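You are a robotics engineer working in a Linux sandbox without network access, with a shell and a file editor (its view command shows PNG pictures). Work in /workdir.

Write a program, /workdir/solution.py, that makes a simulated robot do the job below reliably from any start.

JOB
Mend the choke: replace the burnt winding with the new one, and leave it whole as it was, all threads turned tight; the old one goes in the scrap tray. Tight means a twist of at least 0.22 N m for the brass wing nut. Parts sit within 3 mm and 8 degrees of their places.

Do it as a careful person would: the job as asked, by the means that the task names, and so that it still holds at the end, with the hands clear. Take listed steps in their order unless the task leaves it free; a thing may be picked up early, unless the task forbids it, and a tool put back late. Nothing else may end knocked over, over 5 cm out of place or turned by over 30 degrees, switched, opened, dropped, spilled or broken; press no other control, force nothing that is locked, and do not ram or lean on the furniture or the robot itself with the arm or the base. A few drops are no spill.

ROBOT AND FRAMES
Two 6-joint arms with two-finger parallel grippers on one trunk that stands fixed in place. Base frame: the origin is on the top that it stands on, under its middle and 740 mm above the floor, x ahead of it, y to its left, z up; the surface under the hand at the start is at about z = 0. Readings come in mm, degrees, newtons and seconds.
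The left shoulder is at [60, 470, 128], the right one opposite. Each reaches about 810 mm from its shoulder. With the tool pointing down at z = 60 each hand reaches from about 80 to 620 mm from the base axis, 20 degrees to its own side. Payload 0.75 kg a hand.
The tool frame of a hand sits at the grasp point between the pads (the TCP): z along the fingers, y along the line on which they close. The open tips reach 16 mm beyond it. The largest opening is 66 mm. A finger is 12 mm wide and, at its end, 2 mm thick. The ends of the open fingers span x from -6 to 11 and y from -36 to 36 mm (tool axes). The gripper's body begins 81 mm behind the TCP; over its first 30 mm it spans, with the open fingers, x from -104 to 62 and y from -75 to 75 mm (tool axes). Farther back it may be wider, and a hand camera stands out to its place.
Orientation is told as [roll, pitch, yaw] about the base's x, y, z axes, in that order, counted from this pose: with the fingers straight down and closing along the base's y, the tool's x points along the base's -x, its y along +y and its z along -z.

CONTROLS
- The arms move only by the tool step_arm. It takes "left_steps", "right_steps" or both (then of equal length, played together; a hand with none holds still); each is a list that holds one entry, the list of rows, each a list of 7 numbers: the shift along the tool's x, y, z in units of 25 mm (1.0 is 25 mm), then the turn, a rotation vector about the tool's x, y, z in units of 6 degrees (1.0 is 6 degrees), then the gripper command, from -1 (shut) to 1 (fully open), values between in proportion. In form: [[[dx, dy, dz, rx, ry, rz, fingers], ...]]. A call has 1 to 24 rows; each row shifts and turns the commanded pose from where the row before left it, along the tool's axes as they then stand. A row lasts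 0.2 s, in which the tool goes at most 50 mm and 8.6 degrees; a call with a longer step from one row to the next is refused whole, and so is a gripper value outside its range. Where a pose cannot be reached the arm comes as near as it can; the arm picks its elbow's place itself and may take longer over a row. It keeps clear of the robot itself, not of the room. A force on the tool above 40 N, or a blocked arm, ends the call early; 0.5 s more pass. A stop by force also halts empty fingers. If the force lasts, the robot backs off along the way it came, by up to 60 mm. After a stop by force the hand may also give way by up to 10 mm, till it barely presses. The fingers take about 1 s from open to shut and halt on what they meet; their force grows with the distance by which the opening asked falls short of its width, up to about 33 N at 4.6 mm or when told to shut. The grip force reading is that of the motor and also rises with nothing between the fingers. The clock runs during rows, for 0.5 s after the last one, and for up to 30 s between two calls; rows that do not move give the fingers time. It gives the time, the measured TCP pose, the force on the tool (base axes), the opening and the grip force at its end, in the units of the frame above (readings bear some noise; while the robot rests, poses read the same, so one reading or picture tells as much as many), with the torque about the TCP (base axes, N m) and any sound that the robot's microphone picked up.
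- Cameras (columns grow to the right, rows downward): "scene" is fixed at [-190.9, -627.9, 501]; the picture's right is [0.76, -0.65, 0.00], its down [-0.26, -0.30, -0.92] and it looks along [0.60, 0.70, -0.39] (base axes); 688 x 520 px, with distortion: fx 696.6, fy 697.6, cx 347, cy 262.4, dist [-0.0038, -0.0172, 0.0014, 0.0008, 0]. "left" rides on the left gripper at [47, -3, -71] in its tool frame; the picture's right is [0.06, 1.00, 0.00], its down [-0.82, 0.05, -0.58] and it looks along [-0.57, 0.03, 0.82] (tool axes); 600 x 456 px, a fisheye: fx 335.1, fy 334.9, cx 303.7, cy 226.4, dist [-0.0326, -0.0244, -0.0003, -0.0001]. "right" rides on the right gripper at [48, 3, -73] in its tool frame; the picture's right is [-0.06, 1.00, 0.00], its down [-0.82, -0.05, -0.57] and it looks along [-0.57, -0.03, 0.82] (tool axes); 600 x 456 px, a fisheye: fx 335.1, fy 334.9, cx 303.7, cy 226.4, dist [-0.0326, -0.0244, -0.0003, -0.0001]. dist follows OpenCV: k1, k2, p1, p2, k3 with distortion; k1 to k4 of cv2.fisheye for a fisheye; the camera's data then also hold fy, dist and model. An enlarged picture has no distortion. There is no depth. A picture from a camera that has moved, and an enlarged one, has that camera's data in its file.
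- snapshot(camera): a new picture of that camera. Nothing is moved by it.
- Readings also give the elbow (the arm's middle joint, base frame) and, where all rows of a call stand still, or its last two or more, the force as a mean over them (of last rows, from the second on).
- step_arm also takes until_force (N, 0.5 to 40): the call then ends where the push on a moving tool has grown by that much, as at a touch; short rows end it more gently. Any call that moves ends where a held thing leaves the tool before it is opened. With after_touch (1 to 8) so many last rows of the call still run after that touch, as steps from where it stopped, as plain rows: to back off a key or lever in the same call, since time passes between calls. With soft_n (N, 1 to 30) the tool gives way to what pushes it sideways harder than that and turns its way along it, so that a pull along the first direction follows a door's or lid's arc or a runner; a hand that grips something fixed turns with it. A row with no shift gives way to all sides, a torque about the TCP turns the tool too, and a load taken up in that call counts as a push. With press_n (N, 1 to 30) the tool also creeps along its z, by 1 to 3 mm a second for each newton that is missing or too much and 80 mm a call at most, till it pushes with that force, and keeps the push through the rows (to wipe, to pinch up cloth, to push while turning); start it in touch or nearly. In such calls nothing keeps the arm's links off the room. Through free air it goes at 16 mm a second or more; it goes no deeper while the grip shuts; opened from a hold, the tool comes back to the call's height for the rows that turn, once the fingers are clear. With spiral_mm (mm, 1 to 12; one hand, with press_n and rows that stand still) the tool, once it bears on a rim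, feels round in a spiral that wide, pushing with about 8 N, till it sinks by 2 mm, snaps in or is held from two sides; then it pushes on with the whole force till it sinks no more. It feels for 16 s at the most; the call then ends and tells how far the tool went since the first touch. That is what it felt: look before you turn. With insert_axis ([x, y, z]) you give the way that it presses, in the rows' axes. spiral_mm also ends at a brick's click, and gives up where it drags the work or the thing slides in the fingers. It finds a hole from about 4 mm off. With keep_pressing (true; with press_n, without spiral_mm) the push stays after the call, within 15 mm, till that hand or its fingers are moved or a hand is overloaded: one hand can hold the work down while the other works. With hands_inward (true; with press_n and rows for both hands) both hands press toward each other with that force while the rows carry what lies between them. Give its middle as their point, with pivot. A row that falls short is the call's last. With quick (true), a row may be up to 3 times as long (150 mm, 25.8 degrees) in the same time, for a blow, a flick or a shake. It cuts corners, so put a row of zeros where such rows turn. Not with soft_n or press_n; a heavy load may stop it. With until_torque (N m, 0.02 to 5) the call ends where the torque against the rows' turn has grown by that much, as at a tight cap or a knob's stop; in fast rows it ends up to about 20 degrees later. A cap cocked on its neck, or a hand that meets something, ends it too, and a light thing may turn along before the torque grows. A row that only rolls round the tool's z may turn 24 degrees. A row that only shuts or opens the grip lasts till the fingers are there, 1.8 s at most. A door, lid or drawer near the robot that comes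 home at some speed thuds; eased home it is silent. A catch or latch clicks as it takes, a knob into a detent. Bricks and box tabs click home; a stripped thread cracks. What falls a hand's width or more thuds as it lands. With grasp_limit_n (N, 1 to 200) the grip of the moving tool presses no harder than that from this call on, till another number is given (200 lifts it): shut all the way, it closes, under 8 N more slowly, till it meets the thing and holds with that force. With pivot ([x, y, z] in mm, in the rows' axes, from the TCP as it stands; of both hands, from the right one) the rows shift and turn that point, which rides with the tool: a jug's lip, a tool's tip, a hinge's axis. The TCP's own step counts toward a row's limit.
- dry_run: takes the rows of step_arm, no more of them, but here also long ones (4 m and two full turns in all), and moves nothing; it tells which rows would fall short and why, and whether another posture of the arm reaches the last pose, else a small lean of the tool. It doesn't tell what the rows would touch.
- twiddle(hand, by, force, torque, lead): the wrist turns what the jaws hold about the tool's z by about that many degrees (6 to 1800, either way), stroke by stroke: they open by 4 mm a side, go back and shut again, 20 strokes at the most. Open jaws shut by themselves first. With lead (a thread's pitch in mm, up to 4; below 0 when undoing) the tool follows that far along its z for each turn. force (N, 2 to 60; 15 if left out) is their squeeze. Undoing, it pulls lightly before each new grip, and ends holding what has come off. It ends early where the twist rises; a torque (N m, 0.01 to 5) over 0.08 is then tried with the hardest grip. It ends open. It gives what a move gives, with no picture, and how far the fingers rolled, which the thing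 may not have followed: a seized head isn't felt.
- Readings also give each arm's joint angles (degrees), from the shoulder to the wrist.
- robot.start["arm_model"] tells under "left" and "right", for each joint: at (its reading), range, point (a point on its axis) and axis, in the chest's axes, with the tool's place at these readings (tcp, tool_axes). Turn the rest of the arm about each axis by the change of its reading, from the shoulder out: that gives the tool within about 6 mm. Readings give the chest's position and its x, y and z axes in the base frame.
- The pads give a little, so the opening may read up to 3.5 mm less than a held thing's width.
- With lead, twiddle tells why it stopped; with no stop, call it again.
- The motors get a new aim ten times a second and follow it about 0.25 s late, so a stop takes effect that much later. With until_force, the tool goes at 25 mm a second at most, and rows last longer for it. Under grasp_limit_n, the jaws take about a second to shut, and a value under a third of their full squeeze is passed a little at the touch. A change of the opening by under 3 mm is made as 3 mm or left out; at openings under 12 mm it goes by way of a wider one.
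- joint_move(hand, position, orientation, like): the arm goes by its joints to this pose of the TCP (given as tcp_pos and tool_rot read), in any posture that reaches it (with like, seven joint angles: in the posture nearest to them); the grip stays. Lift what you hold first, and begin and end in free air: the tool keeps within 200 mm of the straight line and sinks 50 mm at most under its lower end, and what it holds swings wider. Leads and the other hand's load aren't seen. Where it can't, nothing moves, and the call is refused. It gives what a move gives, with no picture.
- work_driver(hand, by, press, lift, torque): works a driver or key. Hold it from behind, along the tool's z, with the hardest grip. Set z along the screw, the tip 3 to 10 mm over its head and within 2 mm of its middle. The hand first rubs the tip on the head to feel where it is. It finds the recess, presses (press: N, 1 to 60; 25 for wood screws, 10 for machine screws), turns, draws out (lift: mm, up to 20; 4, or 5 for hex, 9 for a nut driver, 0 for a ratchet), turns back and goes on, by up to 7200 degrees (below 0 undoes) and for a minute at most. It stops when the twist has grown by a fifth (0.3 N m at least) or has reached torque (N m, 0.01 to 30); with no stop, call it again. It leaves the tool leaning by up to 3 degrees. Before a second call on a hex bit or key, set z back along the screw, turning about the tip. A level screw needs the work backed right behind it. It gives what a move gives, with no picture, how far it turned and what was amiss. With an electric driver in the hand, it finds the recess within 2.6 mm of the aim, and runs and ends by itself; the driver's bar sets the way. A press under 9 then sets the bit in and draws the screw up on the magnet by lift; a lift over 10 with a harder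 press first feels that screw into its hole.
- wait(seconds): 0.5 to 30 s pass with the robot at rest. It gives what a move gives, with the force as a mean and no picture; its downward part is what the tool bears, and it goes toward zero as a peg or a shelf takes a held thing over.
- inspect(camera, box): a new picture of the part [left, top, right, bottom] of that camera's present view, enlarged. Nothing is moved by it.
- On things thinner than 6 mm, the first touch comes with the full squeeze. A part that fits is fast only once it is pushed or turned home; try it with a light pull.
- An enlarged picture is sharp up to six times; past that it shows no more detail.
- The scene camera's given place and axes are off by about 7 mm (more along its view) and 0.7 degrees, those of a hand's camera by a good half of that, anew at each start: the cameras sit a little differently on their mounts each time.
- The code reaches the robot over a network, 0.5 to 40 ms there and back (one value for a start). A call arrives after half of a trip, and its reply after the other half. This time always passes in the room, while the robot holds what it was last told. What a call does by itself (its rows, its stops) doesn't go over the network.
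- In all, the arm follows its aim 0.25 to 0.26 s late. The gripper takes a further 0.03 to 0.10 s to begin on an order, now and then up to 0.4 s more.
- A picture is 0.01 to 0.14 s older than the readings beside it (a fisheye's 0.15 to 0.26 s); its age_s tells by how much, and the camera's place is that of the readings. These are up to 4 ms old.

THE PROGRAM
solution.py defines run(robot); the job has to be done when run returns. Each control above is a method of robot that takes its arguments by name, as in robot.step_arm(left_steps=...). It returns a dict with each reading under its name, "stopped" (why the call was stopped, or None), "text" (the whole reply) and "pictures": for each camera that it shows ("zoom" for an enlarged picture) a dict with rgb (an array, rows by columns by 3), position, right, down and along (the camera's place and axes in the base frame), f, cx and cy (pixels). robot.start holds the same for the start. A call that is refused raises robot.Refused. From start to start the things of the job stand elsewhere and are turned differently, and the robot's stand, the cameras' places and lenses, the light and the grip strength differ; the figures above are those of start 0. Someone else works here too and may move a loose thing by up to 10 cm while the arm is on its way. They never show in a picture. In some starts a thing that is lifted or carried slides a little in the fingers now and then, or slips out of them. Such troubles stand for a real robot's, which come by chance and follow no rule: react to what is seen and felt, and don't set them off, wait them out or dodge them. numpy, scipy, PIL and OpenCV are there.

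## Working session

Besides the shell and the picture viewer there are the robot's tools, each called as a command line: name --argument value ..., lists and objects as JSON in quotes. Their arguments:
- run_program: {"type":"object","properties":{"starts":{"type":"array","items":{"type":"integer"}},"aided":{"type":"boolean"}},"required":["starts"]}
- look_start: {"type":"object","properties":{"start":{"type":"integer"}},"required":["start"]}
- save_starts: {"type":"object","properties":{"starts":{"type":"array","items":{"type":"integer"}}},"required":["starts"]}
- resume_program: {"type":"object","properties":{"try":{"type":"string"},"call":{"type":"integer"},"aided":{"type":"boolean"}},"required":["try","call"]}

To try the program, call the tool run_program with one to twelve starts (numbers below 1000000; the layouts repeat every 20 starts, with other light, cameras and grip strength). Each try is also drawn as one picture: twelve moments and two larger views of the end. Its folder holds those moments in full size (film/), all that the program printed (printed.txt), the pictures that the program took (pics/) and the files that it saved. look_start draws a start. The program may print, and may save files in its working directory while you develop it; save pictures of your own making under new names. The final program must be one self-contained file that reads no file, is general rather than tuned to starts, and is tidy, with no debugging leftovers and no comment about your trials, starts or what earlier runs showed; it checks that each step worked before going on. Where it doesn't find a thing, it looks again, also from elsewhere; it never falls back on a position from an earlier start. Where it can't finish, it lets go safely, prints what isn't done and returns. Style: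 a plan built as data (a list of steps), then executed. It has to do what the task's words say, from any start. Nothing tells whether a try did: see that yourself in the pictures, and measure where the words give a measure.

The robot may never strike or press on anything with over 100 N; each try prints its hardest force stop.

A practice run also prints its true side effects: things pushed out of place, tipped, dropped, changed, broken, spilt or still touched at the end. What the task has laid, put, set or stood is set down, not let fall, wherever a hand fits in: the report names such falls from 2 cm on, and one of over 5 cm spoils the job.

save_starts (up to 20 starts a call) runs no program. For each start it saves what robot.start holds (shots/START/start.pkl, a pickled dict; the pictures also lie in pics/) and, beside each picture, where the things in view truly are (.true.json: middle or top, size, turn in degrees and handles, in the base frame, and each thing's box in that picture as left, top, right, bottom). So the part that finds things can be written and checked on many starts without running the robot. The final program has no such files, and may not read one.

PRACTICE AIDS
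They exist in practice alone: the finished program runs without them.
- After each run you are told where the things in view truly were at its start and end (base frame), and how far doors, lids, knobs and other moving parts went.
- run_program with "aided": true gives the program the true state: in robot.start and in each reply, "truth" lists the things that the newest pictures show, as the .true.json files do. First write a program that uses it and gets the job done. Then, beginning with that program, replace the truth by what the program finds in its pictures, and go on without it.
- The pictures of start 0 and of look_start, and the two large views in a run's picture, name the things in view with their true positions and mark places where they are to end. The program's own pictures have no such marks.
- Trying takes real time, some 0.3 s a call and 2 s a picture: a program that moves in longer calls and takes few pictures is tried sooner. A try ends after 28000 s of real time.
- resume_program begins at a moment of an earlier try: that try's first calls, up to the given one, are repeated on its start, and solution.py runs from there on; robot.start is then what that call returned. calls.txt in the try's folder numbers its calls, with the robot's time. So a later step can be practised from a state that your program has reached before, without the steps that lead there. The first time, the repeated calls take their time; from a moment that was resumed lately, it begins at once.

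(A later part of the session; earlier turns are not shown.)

```bash
cd /workdir; cat src/d_arm.py src/e_plan.py
```

```text
# ---------------------------------------------------------------- the arms

JOINTS = [0, 1, 3, 4, 5, 6]             # the third of the seven readings belongs to no joint
ROW = np.array([25, 25, 25, 6, 6, 6.0])
OPEN = 66.0
TIPS, WRIST = np.array([0, 0, 16.0]), np.array([0, 0, -200.0])
HUB = pose([300, 0, 100])               # the point about which small errors of pose are reckoned


class Chain:
    """An arm's kinematics as its motors tell them."""

    def __init__(self, model, chest):
        self.zero = np.array(model['at'])[JOINTS]
        self.points = np.array(model['point'])[JOINTS] + chest
        self.axes = np.array(model['axis'])[JOINTS]
        self.axes /= norm(self.axes, axis=1)[:, None]
        self.tool = rigid(pose(np.array(model['tcp']) + chest, np.array(model['tool_axes']).T))
        self.low, self.high = np.array(model['range'])[JOINTS].T + [[2], [-2]]
        self.low[2] = 11.0              # keep the elbow bent

    def forward(self, q):
        """The tool's pose and its Jacobian."""
        R, t, axes, points = np.eye(3), np.zeros(3), [], []
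        for step, axis, point in zip(turn(self.axes * (q - self.zero)[:, None]), self.axes, self.points):
            axes.append(R @ axis)
            points.append(R @ point + t)
            R, t = R @ step, t + R @ (point - step @ point)
        T = pose(t, R) @ self.tool
        return T, np.vstack([np.radians(np.cross(axes, T[:3, 3] - np.array(points)).T), np.array(axes).T])

    def forearm(self, q):
        """Points under the forearm."""
        waist, shoulder = turn(self.axes[:2] * (q - self.zero)[:2, None])
        elbow = waist @ (shoulder @ (self.points[2] - self.points[1]) + self.points[1] - self.points[0]) + self.points[0]
        return np.linspace(elbow, apply(self.forward(q)[0], WRIST), 20) - [0, 0, 35]

    def inverse(self, T, q):
        """The joint angles near q that put the tool at T, or None."""
        if norm(apply(T, WRIST) - self.points[1]) > 615:
            return None
        for _ in range(40):
            now, J = self.forward(q)
            step = np.linalg.solve(J, gap(T, now))
            q = q + step * min(1.0, 25 / (abs(step).max() + 1e-9))
            q[2] = max(q[2], 4.0)
            if abs(step).max() < 1e-3:
                q[5] = (q[5] + 180) % 360 - 180
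                return q if (q >= self.low).all() and (q <= self.high).all() else None
        return None


class Errors:
    """A Kalman filter on how both tools truly stand against the readings.  Its state: the shift of the
    robot against the choke, and for each arm its joints' offsets, its foot's shift and its tool's shift."""

    def __init__(self):
        arm = [1.2, 1.2, 1.0, 3.0, 2.5, 3.0] + [3, 3, 5, 1.2, 0.8, 0.4] + [0.3, 0.3, 0.3, 0.2, 0.2, 0.2]
        self.x, self.P = np.zeros(42), spread(15, 15, 1, 0.1, 0.1, 4, *arm, *arm)

    def terms(self, arm):
        joints, foot, tool = self.x[6 + 18 * arm:24 + 18 * arm].reshape(3, 6)
        return HUB @ twist(self.x[:6] + foot) @ inv(HUB), joints, twist(tool)

    def sensitivity(self, arm, T, J):
        H, S = np.zeros((6, 42)), lever(T[:3, 3] - HUB[:3, 3])
        H[:, :6] = S
        H[:, 6 + 18 * arm:24 + 18 * arm] = np.hstack([J, S, np.kron(np.eye(2), T[:3, :3])])
        return H

    def loosen(self, arm, T, mm, degrees):
        S, foot = lever(HUB[:3, 3] - T[:3, 3]), slice(12 + 18 * arm, 18 + 18 * arm)
        self.P[foot, foot] += S @ spread(mm, mm, 1.5 * mm, degrees, degrees, degrees) @ S.T

    def update(self, H, miss, noise):
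        gain = self.P @ H.T @ np.linalg.inv(H @ self.P @ H.T + noise)
        self.x, self.P = self.x + gain @ miss, self.P - gain @ H @ self.P


class Hand:
    """One arm.  Each joint stands still until its command leads it by more than a friction band, and it
    sags: so a move leads the joints by that band and ends with the command back in the band's middle."""

    BAND = np.array([0.12, 1.0, 0.37, 0.14, 0.17, 0.13])
    SAG = np.array([0, 0.23, 0.04, 0, 0, 0])            # degrees for each mm that a degree lifts the tool
    SAG_PER_KG = np.array([0, 0.25, 0.1, 0.1, 0.1, 0])
    SAG_DOUBT = np.array([0.3, 1, 0.8, 0.4, 0.6, 0.3])

    def __init__(self, robot, name, errors):
        self.robot, self.name, self.errors = robot, name, errors
        self.index, self.side = (0, 1) if name == 'left' else (1, -1)
        self.chain = Chain(robot.start['arm_model'][name], np.array(robot.start['chest position']))
        self.band, self.bias = self.BAND, np.array([0, 0.65, 0, 0, 0, 0])
        self.unsure = spread(0.5, 0.5, 0.5, 0.1, 0.1, 0.1, *(0.2 * self.SAG_DOUBT), *(0.1 * self.BAND + 0.02))
        self.load, self.grip, self.part, self.resting = 0.0, 1.0, None, False
        self.mount, self.seen_from = None, None
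        self.read(robot.start)
        self.command = self.chain.forward(self.q - [0, 0.75, 0, 0, 0, 0])[0]

    def read(self, reply):
        name = self.name
        self.told = pose(reply[name + '_tcp_pos'],
                         Rotation.from_euler('xyz', reply[name + '_tool_rot'], degrees=True).as_matrix() @ DOWN)
        q = np.array(reply[name + '_joint angles'])[JOINTS]
        T, J = self.chain.forward(q)
        w = np.array([10, 10, 10, 20, 20, 20.0])
        self.q = q + np.linalg.lstsq(np.vstack([J * w[:, None], 25 * np.eye(6)]),
                                     np.r_[w * gap(self.told, T), np.zeros(6)], rcond=None)[0]
        self.opening = reply[name + '_gripper_width']
        self.torque = np.array(reply[name + '_wrist_torque'])
        self.reply = reply

    def tool(self, q=None):
        """Where the tool truly is."""
        foot, joints, tool = self.errors.terms(self.index)
        return foot @ self.chain.forward((self.q if q is None else q) + joints)[0] @ tool

    def solve(self, T, near=None):
        """The readings at which the tool truly is at T, or None."""
        foot, joints, tool = self.errors.terms(self.index)
        q = self.chain.inverse(inv(foot) @ T @ inv(tool), (self.q if near is None else near) + joints)
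        if q is None or (q - joints < self.chain.low).any() or (q - joints > self.chain.high).any():
            return None
        return q - joints

    def posture(self, T):
        q = self.solve(T)
        if q is None:
            raise Again(f'the {self.name} hand cannot reach its place')
        return q

    def slack(self, q):
        """By how much the command has to differ from q for the joints to rest there without strain."""
        stretch = min(1.2, 1 / math.sin(math.radians(min(q[2], 90))) - 1) * np.array([0, 0, 0.6, 0, -0.35, 0])
        return self.bias + stretch + (self.SAG + self.load * self.SAG_PER_KG) * self.chain.forward(q)[1][2]

    def send(self, rows, **options):
        """Plays the rows; tells why they were stopped, or None."""
        for i in range(0, len(rows), 24):
            part = [[float(v) for v in row] for row in rows[i:i + 24]]
            self.read(self.robot.step_arm(**{self.name + '_steps': [part]}, **options))
            if self.reply['stopped']:
                S = lever(HUB[:3, 3] - self.told[:3, 3])
                self.command = self.told
                self.unsure[:6, :6] += S @ spread(1.5, 1.5, 2.5, 0.4, 0.4, 1.2) @ S.T
                return self.reply['stopped']
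            for row in part:
                self.command = self.command @ twist(row[:6] * ROW)
        return None

    def rows(self, commands):
        """The rows that take the command through these joint angles."""
        rows, last = [], self.command
        for q in commands:
            goal = self.chain.forward(q)[0]
            step = inv(last) @ goal
            count = math.ceil(max(norm(step[:3, 3]) / 48, norm(rotation_vector(step[:3, :3])) / 8.4, 0.1))
            for left in range(count, 0, -1):
                step = inv(last) @ goal
                d = np.r_[step[:3, 3], rotation_vector(step[:3, :3])] / left
                rows.append([*(d / ROW), self.grip])
                last = last @ twist(d)
        return rows

    def line(self, start, goal, speed):
        """Joint angles along the straight line between two postures, with a gentle start and end."""
        A, B = self.chain.forward(start)[0], self.chain.forward(goal)[0]
        effort = max(norm(gap(A, B)[:3]) / speed, abs(goal - start)[[0, 3, 4, 5]].max() / 6.5)
        pace = np.r_[0.3, 0.7, np.ones(math.ceil(effort - 2)), 0.6, 0.3, 0.1] if effort > 2 else np.ones(math.ceil(effort * 1.5 + 1e-9))
        path = []
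        for f in np.cumsum(pace)[:-1] / pace.sum():
            q = start + f * (goal - start)
            R = self.chain.forward(q)[0][:3, :3]
            axis = A[:3, 2] + f * (B[:3, 2] - A[:3, 2])
            R = turn(np.degrees(np.cross(R[:, 2], axis / norm(axis)))) @ R
            exact = self.chain.inverse(pose(A[:3, 3] + f * (B[:3, 3] - A[:3, 3]), R), q)
            path.append(q if exact is None else exact)
        return path + [goal]

    def drive(self, goals, speed=25.0, free=True):
        """Goes straight from posture to posture.  In free air it learns the bands from where it stops."""
        start, path = self.q, [self.q]
        for goal in goals:
            path += self.line(path[-1], goal, speed)
        goal, way, commands = path[-1], np.zeros(6), []
        for before, q in zip(path, path[1:]):
            way = np.where(abs(q - before) > 0.004, np.sign(q - before), way)
            way[abs(np.array(path) - start).max(0) < 0.035] = 0
            commands.append(q + self.slack(q) + way * self.band)
        stopped = self.send(self.rows(commands + [commands[-1]] * 2 + [goal + self.slack(goal)]))
        if stopped:
            raise Again(f'the {self.name} hand was stopped')
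        if free and way.any():
            self.learn(start, goal, way)

    def learn(self, start, goal, way):
        """Shares a move's miss out between the command's offset, the joints' sag and their bands."""
        (T, J), moved = self.chain.forward(goal), way != 0
        K, travel = np.linalg.inv(J), norm(gap(T, self.chain.forward(start)[0])[:3])
        short = goal - self.q
        short += 0.5 * way * np.minimum(abs(short), 0.2 * self.band + 0.03) * ((self.q - start) * way < 0.02)
        self.unsure[6:, 6:] += spread(*(self.SAG_DOUBT * min(0.2, 0.03 + 0.002 * travel)), *(0.015 * self.BAND))
        H = np.hstack([-K @ lever(T[:3, 3] - HUB[:3, 3]), np.eye(6), np.diag(way)])[moved]
        noise = K @ spread(0.35, 0.35, 0.35, 0.06, 0.06, 0.06) @ K.T + np.eye(6) * min(0.25, 0.05 + 0.003 * travel) ** 2
        gain = self.unsure @ H.T @ np.linalg.inv(H @ self.unsure @ H.T + noise[moved][:, moved])
        offset, bias, band = (gain @ short[moved].clip(-2.5, 2.5)).reshape(3, 6)
        self.command = HUB @ twist(offset) @ inv(HUB) @ self.command
        self.bias, self.band = self.bias + bias, (self.band + band).clip(0.6 * self.BAND, 1.5 * self.BAND)
        self.unsure -= gain @ H @ self.unsure

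    def settle(self, T, tolerance=0.4, speed=12.0, free=True, tries=6):
        """Goes to T in a straight line and corrects till the readings agree; tells whether they do."""
        goal = self.posture(T)
        height = 2.5 * tolerance + (1.0 if goal[2] < 45 else 0.0)
        for attempt in range(tries + 1):
            miss = gap(self.tool(), T)
            if norm(miss[:2]) < tolerance and abs(miss[2]) < height and norm(miss[3:]) < 0.2 + 0.5 * tolerance:
                return True
            if attempt < tries:
                self.drive([goal], speed, free)
        return False

    def fingers(self, opening):
        grip = min(1.0, opening / OPEN * 2 - 1)
        if grip != self.grip or abs(self.opening - opening) > 2:
            self.grip = grip
            self.send([[0] * 6 + [grip]] * 2)

    def relax(self):
        """Takes the strain off the joints where they stand."""
        self.send(self.rows([self.q + self.slack(self.q)] * 2))

    def roll(self, by, opening, pace=22.5, **options):
        """Sets the fingers, then turns the last joint alone."""
        self.grip = opening / OPEN * 2 - 1
        count = math.ceil(abs(by) / pace + 1e-9)
        still = [0] * 6 + [self.grip]
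        return self.send([still] + [[0, 0, 0, 0, 0, by / count / 6, self.grip]] * count + [still] * 2, **options)

    def look(self):
        view = View(self.robot.snapshot(camera=self.name)['pictures'][self.name])
        if self.mount is None:
            self.mount = inv(self.told) @ view.told
        return Sight(view, self.tool() @ self.mount)

    def zoom(self, sight, point, size):
        """Adds an enlarged picture of what lies within size / 2 of the point."""
        wide = sight.views[0]
        side = int(np.clip(size / norm(point - sight.camera[:3, 3]) * wide.f[0], 100, 330))
        corner = np.clip(sight.pixels(wide, point) - side / 2, 0, wide.size - side).astype(int).tolist()
        reply = self.robot.inspect(camera=self.name, box=corner + [corner[0] + side, corner[1] + side])
        sight.views.append(View(reply['pictures']['zoom']))

    def blind(self):
        return gripper_shape(round(self.opening)), self.tool(), 1.2

    def find_mount(self):
        """Finds how the camera truly sits, from the outline of the open fingers; tells whether it did."""
        sight, tool = self.look(), self.tool()
        self.zoom(sight, tool[:3, 3], 80)
        outline = gripper_shape(self.opening)
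        bare = Shape([prism(rectangle(1, 1), 900, 901, 0)], [outline.edges])
        fit = sight.fit(bare, tool, pose(sight.camera[:3, 3]), spread(4, 4, 4, 0.3, 0.3, 0.3), searches=3)
        note('mount', fit.score, fit.offset)
        if fit.score > 0.7:
            self.mount = inv(fit.T) @ sight.camera
        return fit.score > 0.7


# ---------------------------------------------------------------- parts and ways

def grips(height, yaws, offset=2.5):
    """Poses of the tool in a part's frame, with the finger tips so high above its underside."""
    return [pose([0, 0, height + 16], turn([0, 0, yaw]) @ DOWN) @ pose([-offset, 0, 0]) for yaw in yaws]


WING_GRIPS, HUB_GRIPS = grips(3.5, (90, 270), 0), grips(2.5, (0, 180), 0)     # only the second bears much twist
LEANS = [(0, lean) for lean in (0, 12, -12, 24, -24, 34, -34, 44, -44)]       # about the tool's x and y
CANTS = [(cant, 0) for cant in (7, -7, 14, -14, 21, -21, 28, -28)]            # these grips only serve to drag
ROUND_NUT = 49.4        # the opening at which the fingers can turn round a nut


class Part:
    """A loose thing: where it belongs on the choke, how high its underside must be to be free of it, its
    usual grips, and the axes across which the fingers can take it."""

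    def __init__(self, name, shape, seat=None, free_z=0.0, usual=(), spans=(), kg=0.0):
        self.name, self.shape, self.seat, self.free_z = name, shape, seat, free_z
        self.grips, self.spans, self.kg = usual, np.array(spans), kg
        self.T, self.lost, self.hand, self.held = None, True, None, None
        self.undone = 0.0

    def where(self):
        return self.hand.tool() @ self.held if self.hand else self.T

    def aloft(self, T=None):
        """Whether it is up on the choke, not down on the table."""
        return self.shape.bottom(self.T if T is None else T) > 15

    def width(self, grip):
        return np.ptp(self.shape.points @ self.spans[abs(self.spans @ grip[:3, 1]).argmax()])

    def opening(self, grip):
        return min(OPEN, self.width(grip) + 16)

    def turned(self, T, angles):
        return T @ pose(self.shape.middle, turn(angles)) @ pose(-self.shape.middle)

    def twins(self, T):
        """The pose, and the one that looks much the same."""
        return [T] + [self.turned(T, angles) for shape, angles in ((YOKE, [90, 0, 0]), (NEW_WINDING, [0, 0, 90]),
                                                                   (BURNT_WINDING, [0, 0, 90])) if self.shape is shape]

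    def odd_grips(self, ground, leans, shifts, shallow=3.6):
        """More grips on the part as it lies: leaning, shallow, off its middle or across other faces."""
        bite, found = self.shape.middle[2] - apply(self.grips[0], TIPS)[2], []
        shifts, backs = shifts if self.shape.radius > 50 else (0,), (0, 9) if self.shape is YOKE else (0,)
        for y in np.vstack([self.spans, -self.spans]) @ self.T[:3, :3].T:
            if abs(y[2]) > 0.65:
                continue
            z = -upward(y)
            for lean, shift, back in product(leans, shifts, backs):
                pad = apply(self.T, self.shape.middle + [shift, 0, 0]) + z * (bite - back - 4)
                tool = pose(pad, np.c_[np.cross(y, z), y, z] @ turn([lean[0], 0, 0]) @ turn([0, lean[1], 0])) @ pose([-3, 0, -12])
                P = hand_points(self.opening(inv(self.T) @ tool))
                rise = max(0.0, ground.lack(apply(tool, P[P[:, 2] > 15]), 0) + 1.5)
                grip = inv(self.T) @ pose(-z * rise) @ tool
                if rise < shallow and apply(inv(grip), self.shape.points)[:, 2].min() > -50:
                    found.append(grip)
        return found

    def landings(self, spot, grip):
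        """How the part may be let go at a spot: upright, or if the hand would then lean too far, so little
        short of it that it falls upright by itself."""
        tool, points = spot @ grip, self.shape.points
        lean, axis = 180 - tilt_of(tool), np.cross(tool[:3, 2], [0, 0, -1])
        if lean < 48:
            return [spot]
        most = math.degrees(math.atan2(points[points[:, 2] < 0.1, 1].max(), self.shape.middle[2])) - 10
        poses = [pose(spot[:3, 3], turn(axis / norm(axis) * slant) @ spot[:3, :3])
                 for slant in (0.6 * most, 0.8 * most, most) if lean - slant < 58]
        return [raised(T, -self.shape.bottom(T)) for T in poses]


def upward(y):
    """The steepest way up between two fingers that close along y."""
    up = np.array([0, 0, 1]) - y * y[2]
    return up / norm(up)


def make_parts():
    across, middle, (x, y, z) = grips(32, (0, 180)), pose([0, 0, WINDING_Z]), np.eye(3)
    round_about = [turn([0, 0, yaw])[0] for yaw in range(0, 180, 15)]
    parts = [Part('tray', TRAY),
             Part('new winding', NEW_WINDING, middle, LEG_TOP, across, (x, y, z), 0.2),
             Part('burnt winding', BURNT_WINDING, middle, LEG_TOP, across, (x, y, z), 0.2),
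             Part('yoke', YOKE, pose([0, 0, LEG_TOP]), PIN_TOP, grips(7, (0, 180)), (y, z), 0.5),
             Part('bar', BAR, pose([0, 0, BAR_Z]), STUD_TOP, grips(2, (0, 180)), (y, z), 0.25)]
    for side, at in (('left', -STUD_X), ('right', STUD_X)):
        parts += [Part(side + ' bush', BUSH, pose([at, 0, BUSH_Z]), STUD_TOP, grips(2.5, (0, 90, 180, 270)), round_about + [z]),
                  Part(side + ' nut', NUT, pose([at, 0, NUT_Z]), STUD_TOP, WING_GRIPS, (x, y))]
    return {part.name: part for part in parts}


class Ground:
    """The heights of what stands on the table, but for what is thinner than so many cells."""

    CELL, CORNER, SIZE = 2.0, np.array([-100, -600]), np.array([500, 600])

    def __init__(self, things, thinnest=1):
        top = np.zeros(self.SIZE[::-1], np.float32)
        solids = [apply(T, solid.corners) for shape, T in things for solid in shape.solids]
        for P in sorted(solids, key=lambda P: P[:, 2].max()):
            cv2.fillConvexPoly(top, cv2.convexHull(self.cells(P)), float(P[:, 2].max()))
        self.maps = {0: cv2.morphologyEx(top, cv2.MORPH_OPEN, np.ones((thinnest, thinnest)))}

    def cells(self, P):
        return ((P[..., :2] - self.CORNER) / self.CELL).round().clip(0, self.SIZE - 1).astype(np.int32)

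    def height(self, P, margin):
        if margin not in self.maps:
            disc = cv2.getStructuringElement(cv2.MORPH_ELLIPSE, (2 * int(margin / self.CELL) + 1,) * 2)
            self.maps[margin] = cv2.dilate(self.maps[0], disc)
        cells = self.cells(P)
        return self.maps[margin][cells[..., 1], cells[..., 0]]

    def lack(self, P, margin):
        """By how much the points would have to rise to be clear of all within the margin."""
        return (self.height(P, margin) - P[..., 2]).max(-1)

    def admits(self, tool, opening, margin):
        """Whether the gripper has room there, its body with that margin."""
        P = hand_points(opening)
        tips = P[:, 2] > -25
        return self.lack(apply(tool, P[tips]), 2) < 1.5 and self.lack(apply(tool, P[~tips]), margin) < -6


def hand_points(opening):
    return np.vstack([gripper_shape(round(opening)).points, HOUSING.points])


def route(hand, start, goal, ground, body, floor=0.0):
    """Postures that lead from start to goal in an arch over what stands between, or None."""
    postures = [start] + hand.line(start, goal, 15)
    poses = [hand.tool(q) for q in postures]
    lifts = [max(0.0, ground.lack(apply(T, body), 14) + 11, ground.lack(hand.chain.forearm(q), 40) + 11, floor + 16 - T[2, 3])
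             for q, T in zip(postures, poses)]
    run = np.cumsum([0] + [norm(gap(A, B) * [1, 1, 0, 1, 1, 1]) + 1e-3 for A, B in zip(poses, poses[1:])])
    height = np.array([T[2, 3] for T in poses]) + lifts
    corners = [0]
    while corners[-1] < len(poses) - 1:
        i = corners[-1]
        slope = (height[i + 1:] - height[i]) / (run[i + 1:] - run[i])
        corners.append(i + 1 + np.flatnonzero((slope.max() - slope) * (run[i + 1:] - run[i]) < 3)[-1])
    way = [hand.solve(raised(poses[i], lifts[i]), goal) for i in corners if lifts[i] > 3 or 0 < i < corners[-1]]
    if any(q is None for q in way):
        return route(hand, start, goal, ground, body) if floor else None
    return way + [goal]
```

```bash
cd /workdir; sed -n 1,350p src/f_job.py
```

```text
# ---------------------------------------------------------------- knowing where things are

UPRIGHT = [pose(yaw=yaw) for yaw in range(-180, 0, 15)]
TABLE = list(table_grid((220, 330, 440, 550), (-330, -165, 0, 165, 330)))


class Bench:
    """The two hands and what they know of the table.  The choke anchors all places."""

    def __init__(self, robot):
        self.errors = Errors()
        self.hands = [Hand(robot, name, self.errors) for name in ('left', 'right')]
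        self.parts = make_parts()
        self.choke = None

    def things(self, *but):
        things = [(p.shape, p.where()) for p in self.parts.values() if not p.lost and p not in but]
        return things if self.choke is None or CORE in but else things + [(CORE, self.choke)]

    def seated(self, part):
        """Whether the part is on its leg, its pins or its studs."""
        if part.lost or part.seat is None:
            return False
        miss = inv(self.choke @ part.seat) @ part.where()
        return norm(miss[:2, 3]) < 6 and tilt_of(miss) < 7 and -5 < miss[2, 3] < part.free_z - part.seat[2, 3]

    def blinds(self, hand, *but):
        return [hand.blind()] + [(shape, T, 0.0) for shape, T in self.things(*but)]

    def doubt(self, hand):
        """How the hand's pose depends on the filter's state, and how unsure it is."""
        H = self.errors.sensitivity(hand.index, hand.tool(), hand.chain.forward(hand.q)[1])
        return H, H @ self.errors.P @ H.T + spread(0.5, 0.5, 0.5, 0.2, 0.2, 0.3)

    def correct(self, hand, sight, seen, noise):
        """Takes in that the choke was seen at this pose."""
        T = hand.tool()
        self.errors.update(self.doubt(hand)[0], gap(self.choke @ inv(seen) @ T, T), noise)
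        sight.camera = hand.tool() @ hand.mount

    def locate(self, hand, sight, searches=1):
        """Corrects the hand's place by the choke in its pictures; tells whether the choke was seen."""
        T = hand.tool()
        moved = 0 if hand.seen_from is None else norm(gap(T, hand.seen_from) * [1, 1, 1, 2, 2, 2])
        self.errors.loosen(hand.index, T, 0.3 + min(1.0, moved / 150), 0.06 + min(0.2, moved / 800))
        hand.seen_from = T
        fit = sight.fit(CORE, self.choke, pose(T[:3, 3]), self.doubt(hand)[1], self.blinds(hand, CORE), searches)
        note('  locate', fit.score, fit.amount, fit.offset)
        if fit.score < 0.52 + max(0, 40 - fit.amount) / 100 or fit.amount < 15:
            return False
        noise = np.linalg.inv(fit.information + np.eye(6) * 1e-4) + spread(0.1, 0.1, 0.1, 0.08, 0.08, 0.08)
        self.correct(hand, sight, fit.T, noise)
        return True

    def find_choke(self, hand, sight):
        """Seeks the choke in the whole picture: it may be new to us, or have been moved."""
        first = self.choke is None
        if first:
            aboard = {p: p.seat for p in self.parts.values() if p.seat is not None and p.shape is not NEW_WINDING}
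        else:
            aboard = {p: inv(self.choke) @ p.T for p in self.parts.values() if self.seated(p) and not p.hand}
        whole = Shape(CORE.solids + [Solid(apply(T, solid.corners), solid.weight, solid.tone)
                                     for p, T in aboard.items() for solid in p.shape.solids])
        seen = sight.find(whole, UPRIGHT, self.blinds(hand, CORE, *aboard), 10, 3)
        if seen is None:
            return False
        if seen[:3, 0] @ ([0, -1, 0] if first else self.choke[:3, 0]) < 0:
            seen = seen @ pose(yaw=180)
        miss = None if first else gap(self.choke @ inv(seen) @ hand.tool(), hand.tool())
        if first or miss @ np.linalg.solve(self.doubt(hand)[1] + spread(1, 1, 2, 0.5, 0.5, 0.5), miss) > 25:
            self.choke = flat(seen)
            self.errors.P[:6, :6] += spread(1.5, 1.5, 0, 0, 0, 0.5)
            for part, T in aboard.items():
                part.T, part.lost = self.choke @ T, False
            note('choke at', self.choke[:3, 3], yaw_of(self.choke))
        self.correct(hand, sight, seen, spread(2, 2, 2, 0.6, 0.6, 0.6))
        return self.locate(hand, sight, 2)

    def find_new(self, hand, sight):
        """Seeks the things not yet seen on the table, and makes sure of them in enlarged pictures."""
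        for part in self.parts.values():
            blinds = self.blinds(hand, part)
            T = sight.find(part.shape, UPRIGHT, blinds) if part.T is None else None
            if T is not None:
                close = Sight(sight.views[0], sight.camera)
                hand.zoom(close, apply(T, part.shape.middle), 25 + 2 * part.shape.radius)
                fits = [close.fit(part.shape, T, T, spread(2, 2, 2, 0.7, 0.7, 5), blinds) for T in part.twins(T)]
                fit = max(fits, key=lambda f: f.score)
                note('  found', part.name, np.array([f.score for f in fits]), fit.amount, sight=close, job=self, hand=hand, part=part, fit=fit)
                if fit.score > 0.6 and fit.amount > 8:
                    part.T, part.lost = fit.T, False

    def measure(self, hand, sight, part):
        T, seated = part.where(), self.seated(part)
        if not part.hand and not seated and (part.aloft() or tilt_of(T) > 4 or tilt_of(hand.tool()) < 174):
            pivot, doubt = pose(apply(T, part.shape.middle)), spread(3, 3, 3, 2, 2, 3)
        elif part.shape is BUSH:
            shift, tilt = (2, 3) if part.hand else (1, 0.6) if seated else (3, 0.6)
            pivot, doubt = T, spread(shift, shift, 1.2, tilt, tilt, 0.01)
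        elif part.hand:
            pivot, doubt = hand.tool() @ pose([0, 0, 10]), spread(1.5, 0.6, 1.5, 1.2, 4, 1.2)
        elif seated and part.shape is NUT:
            T = pose([*(self.choke @ part.seat)[:2, 3], T[2, 3]], yaw=yaw_of(T))
            pivot, doubt = T, spread(0.2, 0.2, 1.2, 0.3, 0.3, 9)
        elif seated:
            pivot, doubt = T, spread(0.8, 0.8, 1.2, 0.7, 0.7, 1)
        else:
            pivot, doubt = T, spread(3, 3, 1.5, 0.6, 0.6, 5)
        blinds = self.blinds(hand, part)
        fit = sight.fit(part.shape, T, pivot, doubt, blinds, 2)
        if fit.score < 0.6:
            wide = sight.fit(part.shape, T, pivot, doubt * 9, blinds, 4)
            fit = wide if wide.score > fit.score + 0.1 else fit
        note('  see', part.name, fit.score, fit.amount, fit.offset, sight=sight, job=self, hand=hand, part=part, fit=fit)
        if fit.score < 0.42 or fit.amount < 8:
            part.lost = not part.hand
            raise Again(f'the {part.name} is not seen at its place')
        part.T = fit.T
        if part.hand:
            part.held = inv(hand.tool()) @ fit.T

    def observe(self, hand, part, close=True, at_choke=False):
        """Looks at the choke and at a part, and corrects what is known of the hand and the part."""
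        if hand.part and not self.holds(hand):
            raise Again(f'the {part.name} has slipped out')
        sight = hand.look()
        if close:
            point = apply(part.where(), part.shape.middle)
            if part.shape.radius > 50:
                point = point - hand.tool()[:3, 0] * (part.shape.radius - 25)
            hand.zoom(sight, point, min(100, 40 + 2 * part.shape.radius))
        if not self.locate(hand, sight) and (at_choke or part.aloft() and not part.hand) and not self.locate(hand, sight, 4):
            raise Again('the choke is not seen at its place')
        self.measure(hand, sight, part)
        return sight

    def holds(self, hand):
        """Whether the fingers are still shut on their part; if not, it is lost."""
        part = hand.part
        width = part.width(inv(part.held))
        if hand.opening < min(width - 6, 0.6 * width):
            self.let_go(part)
            part.lost = True
        return not part.lost

    def let_go(self, part):
        hand = part.hand
        hand.load = 0.0
        hand.relax()
        part.T, part.hand, hand.part = part.where(), None, None
        hand.fingers(part.opening(inv(part.held)))

    # ---- going about

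    def way(self, hand, start, goal, ground, part, held):
        """Postures that carry a part from start to goal, or None.  Between the table and the choke's middle
        it goes square to the choke's side, and rises or sinks beside it."""
        body = np.vstack([hand_points(part.width(inv(held))), apply(held, part.shape.points)])
        stops = [start, goal]
        for order in (1, -1):
            tool = hand.tool(stops[::order][0])
            here, there = [inv(self.choke) @ hand.tool(q) @ held for q in (start, goal)[::order]]
            if norm(here[:2, 3]) < 40 and norm(there[:2, 3]) > 70 and there[2, 3] < 60:
                side = np.sign(there[1, 3])
                high = pose(self.choke[:3, 1] * side * (80 - (side * apply(here, part.shape.points)[:, 1]).min())) @ tool
                low = raised(high, max(ground.lack(apply(high, body), 14) + 11, 35 - part.shape.bottom(here)))
                beside = [hand.solve(T) for T in (high, low)[::order]]
                if all(q is not None and q[2] > 20 for q in beside):
                    stops[1:1] = beside
        legs = [route(hand, a, b, ground, body) for a, b in zip(stops, stops[1:])]
        return None if None in legs else sum(legs, [])

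    def travel(self, hand, tool):
        """Takes the hand, with what it holds, over everything to that pose."""
        for other in self.hands:
            if other is not hand:
                self.rest(other)
        hand.resting = False
        self.fly(hand, tool)

    def fly(self, hand, tool):
        part, goal, ground = hand.part, hand.posture(tool), Ground(self.things(hand.part))
        if part:
            way = self.way(hand, hand.q, goal, ground, part, part.held)
        else:
            way = route(hand, hand.q, goal, ground, hand_points(hand.opening), 55)
        if way is None:
            raise Again(f'the {hand.name} hand finds no way')
        hand.drive(way, 18 if part else 28)

    def rest(self, hand):
        if not hand.resting:
            self.fly(hand, pose([260, 330 * hand.side, 240], DOWN))
            hand.resting = True

    def lookout(self, hand, point, swing, back, z):
        """The pose, or the nearest one within easy reach, from which the hand looks at a point from so
        far back; with no swing it looks away from its shoulder."""
        shoulder = hand.chain.points[1][:2]
        out = point[:2] - shoulder
        yaw = math.degrees(math.atan2(out[1], out[0])) + swing * hand.side
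        out = out - back * turn([0, 0, yaw])[:2, 0]
        return pose([*(shoulder + out * np.clip(norm(out), 230, 500) / norm(out)), z], turn([0, 0, yaw]) @ DOWN)

    def scan(self, hand, tool):
        """Takes a picture from this pose, and corrects the hand's place by the choke if it shows."""
        self.travel(hand, tool)
        if not hand.part:
            hand.fingers(OPEN)
        sight = hand.look()
        sight.shows_choke = self.choke is not None and self.locate(hand, sight, 3) or self.find_choke(hand, sight)
        return sight

    def sweep(self, points):
        """Looks at each point, from three sides in turn; yields the hand and its sight."""
        for point, swing in zip(points, cycle((0, 50, -40))):
            hands = [h for h in self.hands if h.part] or self.hands
            hand = min(hands, key=lambda h: norm(h.chain.points[1] - point))
            tool = self.lookout(hand, point, swing, 20, 225)
            if hand.solve(tool) is not None:
                yield hand, self.scan(hand, tool)

    def rummage(self, part, points, last):
        """Likely poses of a lost part, by pictures of these points."""
        evidence = [Evidence(sight, self.blinds(hand)) for hand, sight in self.sweep(points)]
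        ground = Ground(self.things(*[hand.part for hand in self.hands]), 5)
        return Rummage(evidence, part.shape, ground).poses(last) if evidence else [last]

    def examine(self, part, lead):
        """Seeks a lost part round about a pose, then looks closely at the likeliest; tells whether it is there."""
        guesses, looks = self.rummage(part, [apply(lead, part.shape.middle)] * 3, lead), []
        point = apply(guesses[0], part.shape.middle)
        for hand, sight in self.sweep([point] * 3):
            hand.zoom(sight, point, 30 + 2 * part.shape.radius)
            looks.append((sight, self.blinds(hand)))
        if part.seat is not None and norm(gap(guesses[0], self.choke)[:2]) < STUD_X + 30:
            guesses.append(self.choke @ part.seat)
        best = max((polish(looks, part.shape, T) for T in guesses), key=lambda found: found[0])
        score, T = max((polish(looks, part.shape, T) for T in part.twins(best[1])), key=lambda found: found[0])
        note('  examined', part.name, best[0], score, sight=sight, job=self, hand=hand, part=part, fit=Fit(T, None), looks=looks)
        if score > 0.55:
            T = part.turned(T, [180 * (T[2, 2] < 0 and part.shape is not NUT), 0, 0])
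            part.T, part.lost = raised(T, max(0, -1 - part.shape.bottom(T))), False
        return not part.lost

    def look_round(self):
        """Makes sure of the choke's place, then finds whatever is lost."""
        near = HUB[:3, 3] if self.choke is None else self.choke[:3, 3]
        points = [near] * 3 + sorted(TABLE, key=lambda p: norm(p - near))
        if not any(sight.shows_choke for _, sight in self.sweep(points)):
            raise Failed('the choke is not to be seen')
        for part in self.parts.values():
            if part.T is None:
                for hand, sight in self.sweep(points):
                    self.find_new(hand, sight)
                    if not part.lost:
                        break
            elif part.lost and not self.examine(part, part.T):
                any(self.examine(part, lead) for lead in self.rummage(part, TABLE, part.T))
            if part.lost:
                raise Failed(f'the {part.name} is not to be seen')


# ---------------------------------------------------------------- the job

TIGHT = 0.5         # N m as the wrist reads it: the 0.22 asked for, the joint's friction and a margin
PLAY = 22.0         # so far the fingers slide round a tight nut's hub till they meet its wings


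class Job(Bench):
    def over(self, part, T, height=14):
        """The part's pose just clear above T."""
        return raised(T, max(8, part.free_z + 5 - part.shape.bottom(T)) if part.aloft(T) else height)

    def hover(self, part, T, grip):
        """The tool's pose with its tips just above the part."""
        tool = T @ grip
        up = upward(tool[:3, 1])
        return pose(up * (((apply(T, part.shape.points) - apply(tool, TIPS)) @ up).max() + 11)) @ tool

    def postures(self, hand, grip, part, T, ground, height=14):
        """The hand's postures at the part, above it and with it lifted; None if it lacks reach or room."""
        if not ground.admits(T @ grip, part.opening(grip), 8):
            return None
        found = []
        for tool in (T @ grip, self.hover(part, T, grip), self.over(part, T, height) @ grip):
            found.append(hand.solve(tool))
            if found[-1] is None or ground.lack(hand.chain.forearm(found[-1]), 40) > -8:
                return None
        return np.array(found)

    def takes(self, part, T, grips, ground):
        """The ways to take the part at T, as (hand, grip, postures), the easiest first."""
        def awkward(hand, grip, Q):
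            return (norm(apply(grip, TIPS) - apply(part.grips[0], TIPS)) - tilt_of(T @ grip) + abs(Q[:, 5]).max() / 8
                    + 1.5 * max(0, 50 - Q[:, 2].min()) - 20 * ground.admits(T @ grip, part.opening(grip), 16))
        found = [(hand, grip, self.postures(hand, grip, part, T, ground)) for hand, grip in product(self.hands, grips)]
        return sorted((take for take in found if take[2] is not None), key=lambda take: awkward(*take))

    def choose(self, part, takes, T, ground):
        """Of these takes, the hand and grip that best bring the part to T, or None."""
        options, on_table = [], part.shape.bottom(T) < 1
        for hand, grip, there in takes:
            here = self.postures(hand, grip, part, T, ground, 48)
            if here is None or on_table and (here[0, 2] < 48 or not ground.admits(T @ grip, part.opening(grip), 22)):
                continue
            if self.way(hand, there[-1], here[-1], ground, part, inv(grip)) is not None:
                Q = np.vstack([there, here])
                options.append((abs(Q[0, 5] - Q[-1, 5]) + abs(Q[:, 5]).max() + 4 * max(0, 45 - Q[:, 2].min()), hand, grip))
        return min(options, key=lambda o: o[0])[1:] if options else None

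    def spots(self, part, ground, hands):
        """Free places on the table for a part within the reach of these hands, the nearest first."""
        places, near, found = table_grid(np.arange(190, 521, 15), np.arange(-330, 331, 15)), part.where(), []
        reach = np.max([norm((places - hand.chain.points[1])[:, :2], axis=1) for hand in hands], 0)
        along, across = apply(inv(self.choke), places)[:, :2].T
        shunned = across > -70 if part.shape.radius > 30 else (abs(along) < 120) & (abs(across) < 135)
        for yaw in (0, 180, 90, -90):
            R = turn([0, 0, yaw_of(near) + yaw])
            P = places[:, None] + part.shape.points[::3] @ R.T
            free = (ground.height(P, 44).max(1) == 0) & (P[..., 0].min(1) > 150) & (reach < 545)
            between_arms = (abs(P[..., 1]).min(1) < 70) & (places[:, 0] < 300) & (len(hands) == 1)
            cost = norm(places - near[:3, 3], axis=1) + abs(yaw) / 3 + 3 * np.maximum(0, reach - 490)
            cost += 1000 * between_arms + 80 * shunned
            found += [(c, pose(p, R)) for c, p in zip(cost[free], places[free])]
        return [T for _, T in sorted(found, key=lambda f: f[0])]

    def plan_move(self, part, goals):
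        """A hand, a grip and where to take the part: to the first goal that can be reached, or else to a
        free place on the table from which it can go on.  None if there is no such move."""
        ground = Ground(self.things(part))
        takes = [(part.hand, inv(part.held), part.hand.q[None])] if part.hand else self.takes(part, part.T, part.grips, ground)
        for T in goals:
            choice = self.choose(part, takes, T, ground)
            if choice:
                return (*choice, T)
        ends = [take[:2] for T in goals for take in self.takes(part, T, part.grips, ground)]
        if not part.hand:
            takes += self.takes(part, part.T, part.odd_grips(ground, LEANS, (0, 22, -22)), ground)
        for hand in dict.fromkeys(take[0] for take in takes):
            onward = [end for end in ends if end[0] is hand] or ends or [(hand, grip) for grip in part.grips]
            spots = self.spots(part, ground, {hand, onward[0][0]})
            spots = list(islice((T for T in spots if any(self.postures(*end, part, T, ground) is not None for end in onward)), 80))
            for take, spot in product((take for take in takes if take[0] is hand), spots):
                for T in part.landings(spot, take[1]):
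                    if self.choose(part, [take], T, ground):
                        return (*take[:2], T)
        return None

    def plan_drag(self, part):
```

```bash
cd /workdir; sed -n 351,700p src/f_job.py
```

```text
        """A hand, a grip and where to drag a part that no hand can lift where it lies."""
        ground, end = Ground(self.things(part)), part.shape.points[:, 0].max() - 7
        takes = self.takes(part, part.T, part.odd_grips(ground, LEANS + CANTS, (0, end, -end), 6), ground)
        lifting, P = part.odd_grips(Ground([]), LEANS[:1], (0,)), apply(part.T, part.shape.points)
        for far, yaw in product((50, 80, 110, 140), range(0, 360, 30)):
            shift = (self.choke @ pose(yaw=yaw))[:3, 0] * far
            path, T = P + np.linspace(0, shift, far // 3)[:, None], pose(shift) @ part.T
            blocked = ground.height(path, 0) > P[:, 2] + 2
            if not (blocked & ~blocked[0]).any() and path[-1, :, 0].min() > 130 and self.takes(part, T, lifting, ground):
                for hand, grip, _ in takes:
                    if all(self.postures(hand, grip, part, pose(shift * f) @ part.T, ground) is not None for f in (0.3, 0.6, 1)):
                        return hand, grip, T
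        raise Again(f'no hand can take the {part.name}')

    def grasp(self, hand, part, tool, tolerance):
        if not hand.settle(tool, tolerance, tries=5) and not hand.settle(tool, 0.9, tries=10):
            raise Again(f'the {hand.name} hand does not come to rest at the {part.name}')
        hand.fingers(0)
        note('  shut', hand.opening)

    def pick(self, part, hand, grip, askew=2.0):
        hand.fingers(part.opening(grip))
        self.travel(hand, self.hover(part, part.T, grip))
        for _ in range(3):
            self.observe(hand, part)
            miss = gap(hand.tool(), self.hover(part, part.T, grip))
            if norm(miss[:2]) < 2 and abs(miss[5]) < 3:
                break
            hand.settle(self.hover(part, part.T, grip), 1.0)
        hand.settle(part.T @ grip, 1.0)
        self.observe(hand, part)
        self.grasp(hand, part, part.T @ grip, 0.5)
        if not -5.5 < hand.opening - part.width(grip) < askew:
            hand.fingers(part.opening(grip))
            raise Again(f'the fingers missed the {part.name}')
        hand.part, part.hand, part.held = part, hand, inv(hand.tool()) @ part.T

    def lift(self, part):
        """Lifts a part straight up till it is seen to be free."""
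        hand, start = part.hand, part.where()
        hand.load = part.kg
        for _ in range(3):
            goal, grip = self.over(part, start), inv(part.held)
            hand.drive([hand.posture(goal @ grip)], 6, False)
            hand.settle(goal @ grip, 1.5, 6, False, 3)
            self.observe(hand, part)
            if not part.aloft(start) or part.shape.bottom(part.T) > part.free_z - 0.5:
                return
            if part.T[2, 3] < start[2, 3] + 2:
                break
        self.lower(part, start, start[2, 3])
        self.release(part)
        raise Again(f'the {part.name} does not come free')

    def line_up(self, part, over):
        hand = part.hand
        for _ in range(6):
            self.observe(hand, part, at_choke=True)
            miss = gap(part.where(), over)
            note('  line up', miss)
            swing = 0 if part.shape in (NUT, BUSH) else math.radians(abs(miss[5])) * part.shape.radius
            if norm(miss[:2]) + swing < 0.5 and norm(miss[3:5]) < 1.2:
                break
            hand.settle(over @ inv(part.held), 0.35)

    def lower(self, part, T, z):
        """Lowers the part over T till its underside is at z or it bears on something; tells what is left."""
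        hand, beyond, left = part.hand, 1.0, math.inf
        for _ in range(3):
            hand.drive([hand.posture(raised(T, z - beyond - T[2, 3]) @ inv(part.held))], 5, False)
            before, left = left, part.where()[2, 3] - z
            note('  lowered', z, gap(part.where(), T))
            if left < 0.5 or left > before - 0.5:
                break
            beyond += min(left + 0.5, 2.5)
        return left

    def fit_in(self, part, T):
        hand, over = part.hand, self.over(part, T)
        stages = [part.free_z - 7, T[2, 3]] if part.free_z - T[2, 3] > 10 else [T[2, 3]]
        self.travel(hand, over @ inv(part.held))
        for _ in range(4):
            self.line_up(part, over)
            if all(self.lower(part, T, z) < 3.2 for z in stages):
                return self.release(part)
            hand.settle(over @ inv(part.held), 1.0, 6, False, 3)
        raise Again(f'the {part.name} does not go in')

    def set_down(self, part, T):
        hand, tray = part.hand, self.parts['tray']
        self.travel(hand, self.over(part, T, 48) @ inv(part.held))
        sight = self.observe(hand, part)
        if part.shape.bottom(T) > 1:
            in_tray = inv(tray.T) @ T
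            self.measure(hand, sight, tray)
            T = raised(flat(tray.T @ in_tray), T[2, 3])
        hand.drive([hand.posture(raised(T, 9) @ inv(part.held))], 10)
        if self.lower(part, T, T[2, 3] - 1) > 6:
            raise Again(f'something is in the way of the {part.name}')
        self.release(part, tilt_of(T) > 5)

    def release(self, part, tipping=False):
        hand = part.hand
        self.let_go(part)
        hand.drive([hand.posture(self.hover(part, part.T, inv(part.held)))], 10)
        if tipping:
            part.lost = True
            raise Again(f'the {part.name} has been turned over')
        self.observe(hand, part)

    def drag(self, part):
        hand, grip, T = self.plan_drag(part)
        note('drag', part.name, hand.name, part.T[:3, 3], T[:3, 3], 'grip', grip[:3, 3], 'lean', 180 - tilt_of(T @ grip))
        shift = pose(gap(T, part.T)[:3] + [0, 0, 1.5])
        self.pick(part, hand, grip, 12)
        hand.drive([hand.posture(shift @ hand.tool())], 5, False)
        self.release(part)

    def bring(self, part, goals, there):
        """Moves a part till it is there."""
        for _ in range(5):
            if not part.hand and there():
                return
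            move = self.plan_move(part, goals)
            if move is None and part.hand:
                raise Again(f'there is no room for the {part.name}')
            if move is None:
                self.drag(part)
                continue
            hand, grip, T = move
            note('move', part.name, hand.name, T[:3, 3], yaw_of(T), 'slant', tilt_of(T), 'lean', 180 - tilt_of(part.where() @ grip), 180 - tilt_of(T @ grip))
            if not part.hand:
                self.pick(part, hand, grip)
                self.lift(part)
            (self.fit_in if part.aloft(T) else self.set_down)(part, T)
        raise Again(f'the {part.name} does not get to its place')

    # ---- the wing nuts

    def nut_hand(self, nut):
        """Brings the hand that reaches it best over a nut."""
        options = [(hand, grip, hand.solve(self.hover(nut, nut.T, grip))) for hand in self.hands for grip in nut.grips]
        options = [option for option in options if option[2] is not None]
        if not options:
            raise Failed(f'no hand reaches the {nut.name}')
        hand, grip, _ = max(options, key=lambda o: o[2][2] - abs(o[2][5]) / 100)
        hand.fingers(ROUND_NUT)
        self.travel(hand, self.hover(nut, nut.T, grip))
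        self.observe(hand, nut)
        return hand

    def straddle(self, hand, nut, way, grips):
        """Shuts the fingers on the nut; tells how far the wrist can then turn that way."""
        hand.fingers(ROUND_NUT)
        options = [(hand.solve(nut.T @ grip), grip) for grip in grips]
        options = [(q, grip) for q, grip in options if q is not None and abs(q[5]) < 162]
        if not options:
            raise Again(f'the {hand.name} hand cannot reach the {nut.name}')
        q, grip = max(options, key=lambda o: o[0][5] * hand.side * way)
        if abs(q[5] - hand.q[5]) > 12:
            hand.roll((hand.q[5] - q[5]) * hand.side, ROUND_NUT)
            self.observe(hand, nut, False)
        stud = (self.choke @ nut.seat)[:2, 3]
        self.grasp(hand, nut, pose([*stud, nut.T[2, 3]], yaw=yaw_of(nut.T)) @ grip, 0.8)
        if not (10 < hand.opening < 14 if grips is HUB_GRIPS else hand.opening > 27.5):
            raise Again(f'the fingers missed the {nut.name}')
        return min(180.0, 168 + hand.q[5] * hand.side * way)

    def stroke(self, hand, nut, by, play=0.0, **options):
        """Turns the nut by the wrist; tells whether the twist stopped it."""
        before, opening = hand.q[5], hand.opening
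        stopped = hand.roll(by, 0, **options)
        turned = (before - hand.q[5]) * hand.side - play
        nut.T = nut.T @ pose([0, 0, -turned / 360], yaw=-turned)
        nut.undone -= turned / 360
        note('  stroke', by, turned, hand.q[5], hand.opening, hand.torque, nut.T[2, 3])
        if hand.opening < opening - 6:
            raise Again(f'the fingers slid off the {nut.name}')
        return stopped

    def leave(self, hand, nut):
        hand.relax()
        hand.fingers(ROUND_NUT)
        hand.drive([hand.posture(raised(hand.tool(), 26))], 10)
        self.observe(hand, nut)

    # ---- the steps

    def survey(self):
        """Learns how the cameras sit and how the arms truly stand, and finds the things."""
        for hand in self.hands:
            for tool in (None, pose([260, 330 * hand.side, 240], DOWN), pose([220, 200 * hand.side, 240], DOWN)):
                if tool is not None:
                    self.travel(hand, tool)
                if hand.find_mount():
                    break
            else:
                raise Failed(f'the {hand.name} camera does not show its fingers')
        if self.choke is None and not any(self.find_choke(hand, hand.look()) for hand in self.hands):
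            self.look_round()
        for hand in self.hands[::-1]:
            seen = 0
            for swing, back, z in ((55, 110, 220), (0, 110, 205), (30, 70, 195), (45, 140, 235), (15, 90, 235)):
                tool = self.lookout(hand, self.choke[:3, 3], swing, back, z)
                if seen < 3 and hand.solve(tool) is not None:
                    sight = self.scan(hand, tool)
                    if seen:
                        self.find_new(hand, sight)
                    seen += sight.shows_choke
            if seen < 2:
                raise Again(f'the {hand.name} hand does not see the choke')
        if any(part.lost for part in self.parts.values()):
            self.look_round()

    def undo(self, nut):
        """Turns a nut off its stud; ends holding it."""
        if nut.hand or not self.seated(nut):
            return
        hand = self.nut_hand(nut)
        if nut.undone < 0.3:
            self.stroke(hand, nut, -self.straddle(hand, nut, -1, HUB_GRIPS), -PLAY)
        for _ in range(30):
            self.stroke(hand, nut, -self.straddle(hand, nut, -1, WING_GRIPS))
            if nut.undone > THREAD_Z - NUT_Z + 0.5:
                before, nut.undone = hand.tool(), nut.undone - 0.9
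                hand.drive([hand.posture(raised(before, 6))], 5, False)
                note('  pull', hand.tool()[2, 3] - before[2, 3])
                if hand.tool()[2, 3] > before[2, 3] + 2.2:
                    nut.T[2, 3] = min(nut.T[2, 3], THREAD_Z)
                    hand.part, nut.hand, nut.held = nut, hand, inv(before) @ nut.T
                    return self.lift(nut)
                hand.relax()
        raise Failed(f'the {nut.name} does not come off')

    def park(self, part):
        if part.shape is NUT:
            self.undo(part)
        self.bring(part, [], lambda: apply(part.T, part.shape.points)[:, 2].max() < (30 if part.free_z > LEG_TOP else 55))

    def scrap(self, part):
        tray = self.parts['tray']
        self.bring(part, [flat(tray.T) @ pose([0, 0, 4], yaw=yaw) for yaw in (0, 180, 90, -90)],
                   lambda: (abs(apply(inv(tray.T) @ part.T, part.shape.middle)) < [62, 37, 35]).all())

    def seat(self, part):
        def in_place():
            miss = inv(seat) @ part.T
            return norm(miss[:2, 3]) < 2.5 and abs(miss[2, 3] + 1) < 3.8 and tilt_of(miss) < 4
        seat = raised(self.choke @ part.seat, (THREAD_Z - NUT_Z) * (part.shape is NUT))
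        self.bring(part, [seat @ pose(yaw=yaw) for yaw in ((0, 180, 90, -90) if part.shape in (NUT, BUSH) else (0, 180))], in_place)

    def run_down(self, nut):
        """Turns a nut down till it is just short of its bush, so that the bar stays level."""
        hand = self.nut_hand(nut)
        for _ in range(24):
            if nut.T[2, 3] < NUT_Z + 2.6:
                return self.leave(hand, nut)
            self.stroke(hand, nut, self.straddle(hand, nut, 1, WING_GRIPS), until_torque=0.15)
        raise Failed(f'the {nut.name} does not run down its thread')

    def twist_up(self, hand, nut, torque):
        """Turns a nut down till the twist rises, then on in small steps till the wrist reads that torque."""
        for _ in range(14):
            room = self.straddle(hand, nut, 1, HUB_GRIPS)
            end = hand.q[5] - room * hand.side
            if self.stroke(hand, nut, room - 20, pace=8, until_torque=0.2):
                nut.T = nut.T @ pose(yaw=PLAY)
                while (hand.q[5] - end) * hand.side > 0:
                    self.stroke(hand, nut, np.clip((torque + 0.15 - hand.torque[2]) / 0.1, 1.5, 4))
                    if hand.torque[2] > torque:
                        return
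        raise Failed(f'the {nut.name} does not get tight')

    def snug(self, nut):
        """Turns a nut down till the bar bears on both nuts, then eases it, so that the other can level the bar."""
        hand = self.nut_hand(nut)
        self.twist_up(hand, nut, 0.2)
        self.stroke(hand, nut, -min(150, self.straddle(hand, nut, -1, HUB_GRIPS)), -PLAY / 2)
        self.leave(hand, nut)

    def tighten(self, nut):
        hand = self.nut_hand(nut)
        self.twist_up(hand, nut, TIGHT)
        self.leave(hand, nut)
        if nut.T[2, 3] > NUT_Z + 3:
            raise Again(f'the {nut.name} is not down on its bush')

    def clear(self):
        """Sets down whatever a hand still holds, and takes both hands away."""
        for hand in self.hands:
            if hand.part:
                self.park(hand.part)
        for hand in sorted(self.hands, key=lambda h: h.resting):
            hand.fingers(max(hand.opening, 50))
            self.rest(hand)

    def recover(self):
        """Frees the hands from whatever was broken off, and looks round."""
        for hand in self.hands:
            part = hand.part
            if part and self.holds(hand) and self.seated(part):
                self.lower(part, part.where(), part.seat[2, 3])
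                self.let_go(part)
            if not hand.part and hand.grip == -1:
                hand.fingers(50)
        self.look_round()

    def carry_out(self, step, *names):
        for attempt in range(8):
            try:
                if attempt and step != 'survey':
                    self.recover()
                return getattr(self, step)(*[self.parts[name] for name in names])
            except (Again, self.hands[0].robot.Refused) as trouble:
                last = trouble
                note('AGAIN', trouble)
        raise Failed(last)


PLAN = [('survey',),
        ('undo', 'left nut'), ('park', 'left nut'), ('park', 'left bush'),
        ('undo', 'right nut'), ('park', 'right nut'), ('park', 'right bush'),
        ('park', 'bar'), ('park', 'yoke'), ('scrap', 'burnt winding'),
        ('seat', 'new winding'), ('seat', 'yoke'), ('seat', 'bar'),
        ('seat', 'left bush'), ('seat', 'left nut'), ('run_down', 'left nut'),
        ('seat', 'right bush'), ('seat', 'right nut'), ('run_down', 'right nut'), ('snug', 'right nut'),
        ('tighten', 'left nut'), ('tighten', 'right nut'), ('tighten', 'left nut'),
        ('clear',)]


def run(robot):
    job = Job(robot)
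    for k, step in enumerate(PLAN):
        try:
            job.carry_out(*step)
        except Failed as why:
            print(f'Stopped: {why}.  Not done:', ', '.join(' '.join(left) for left in PLAN[k:]))
            try:
                job.carry_out('clear')
            except Failed as why:
                print(f'The hands are not clear: {why}.')
            return
    print('The choke is mended.')
```

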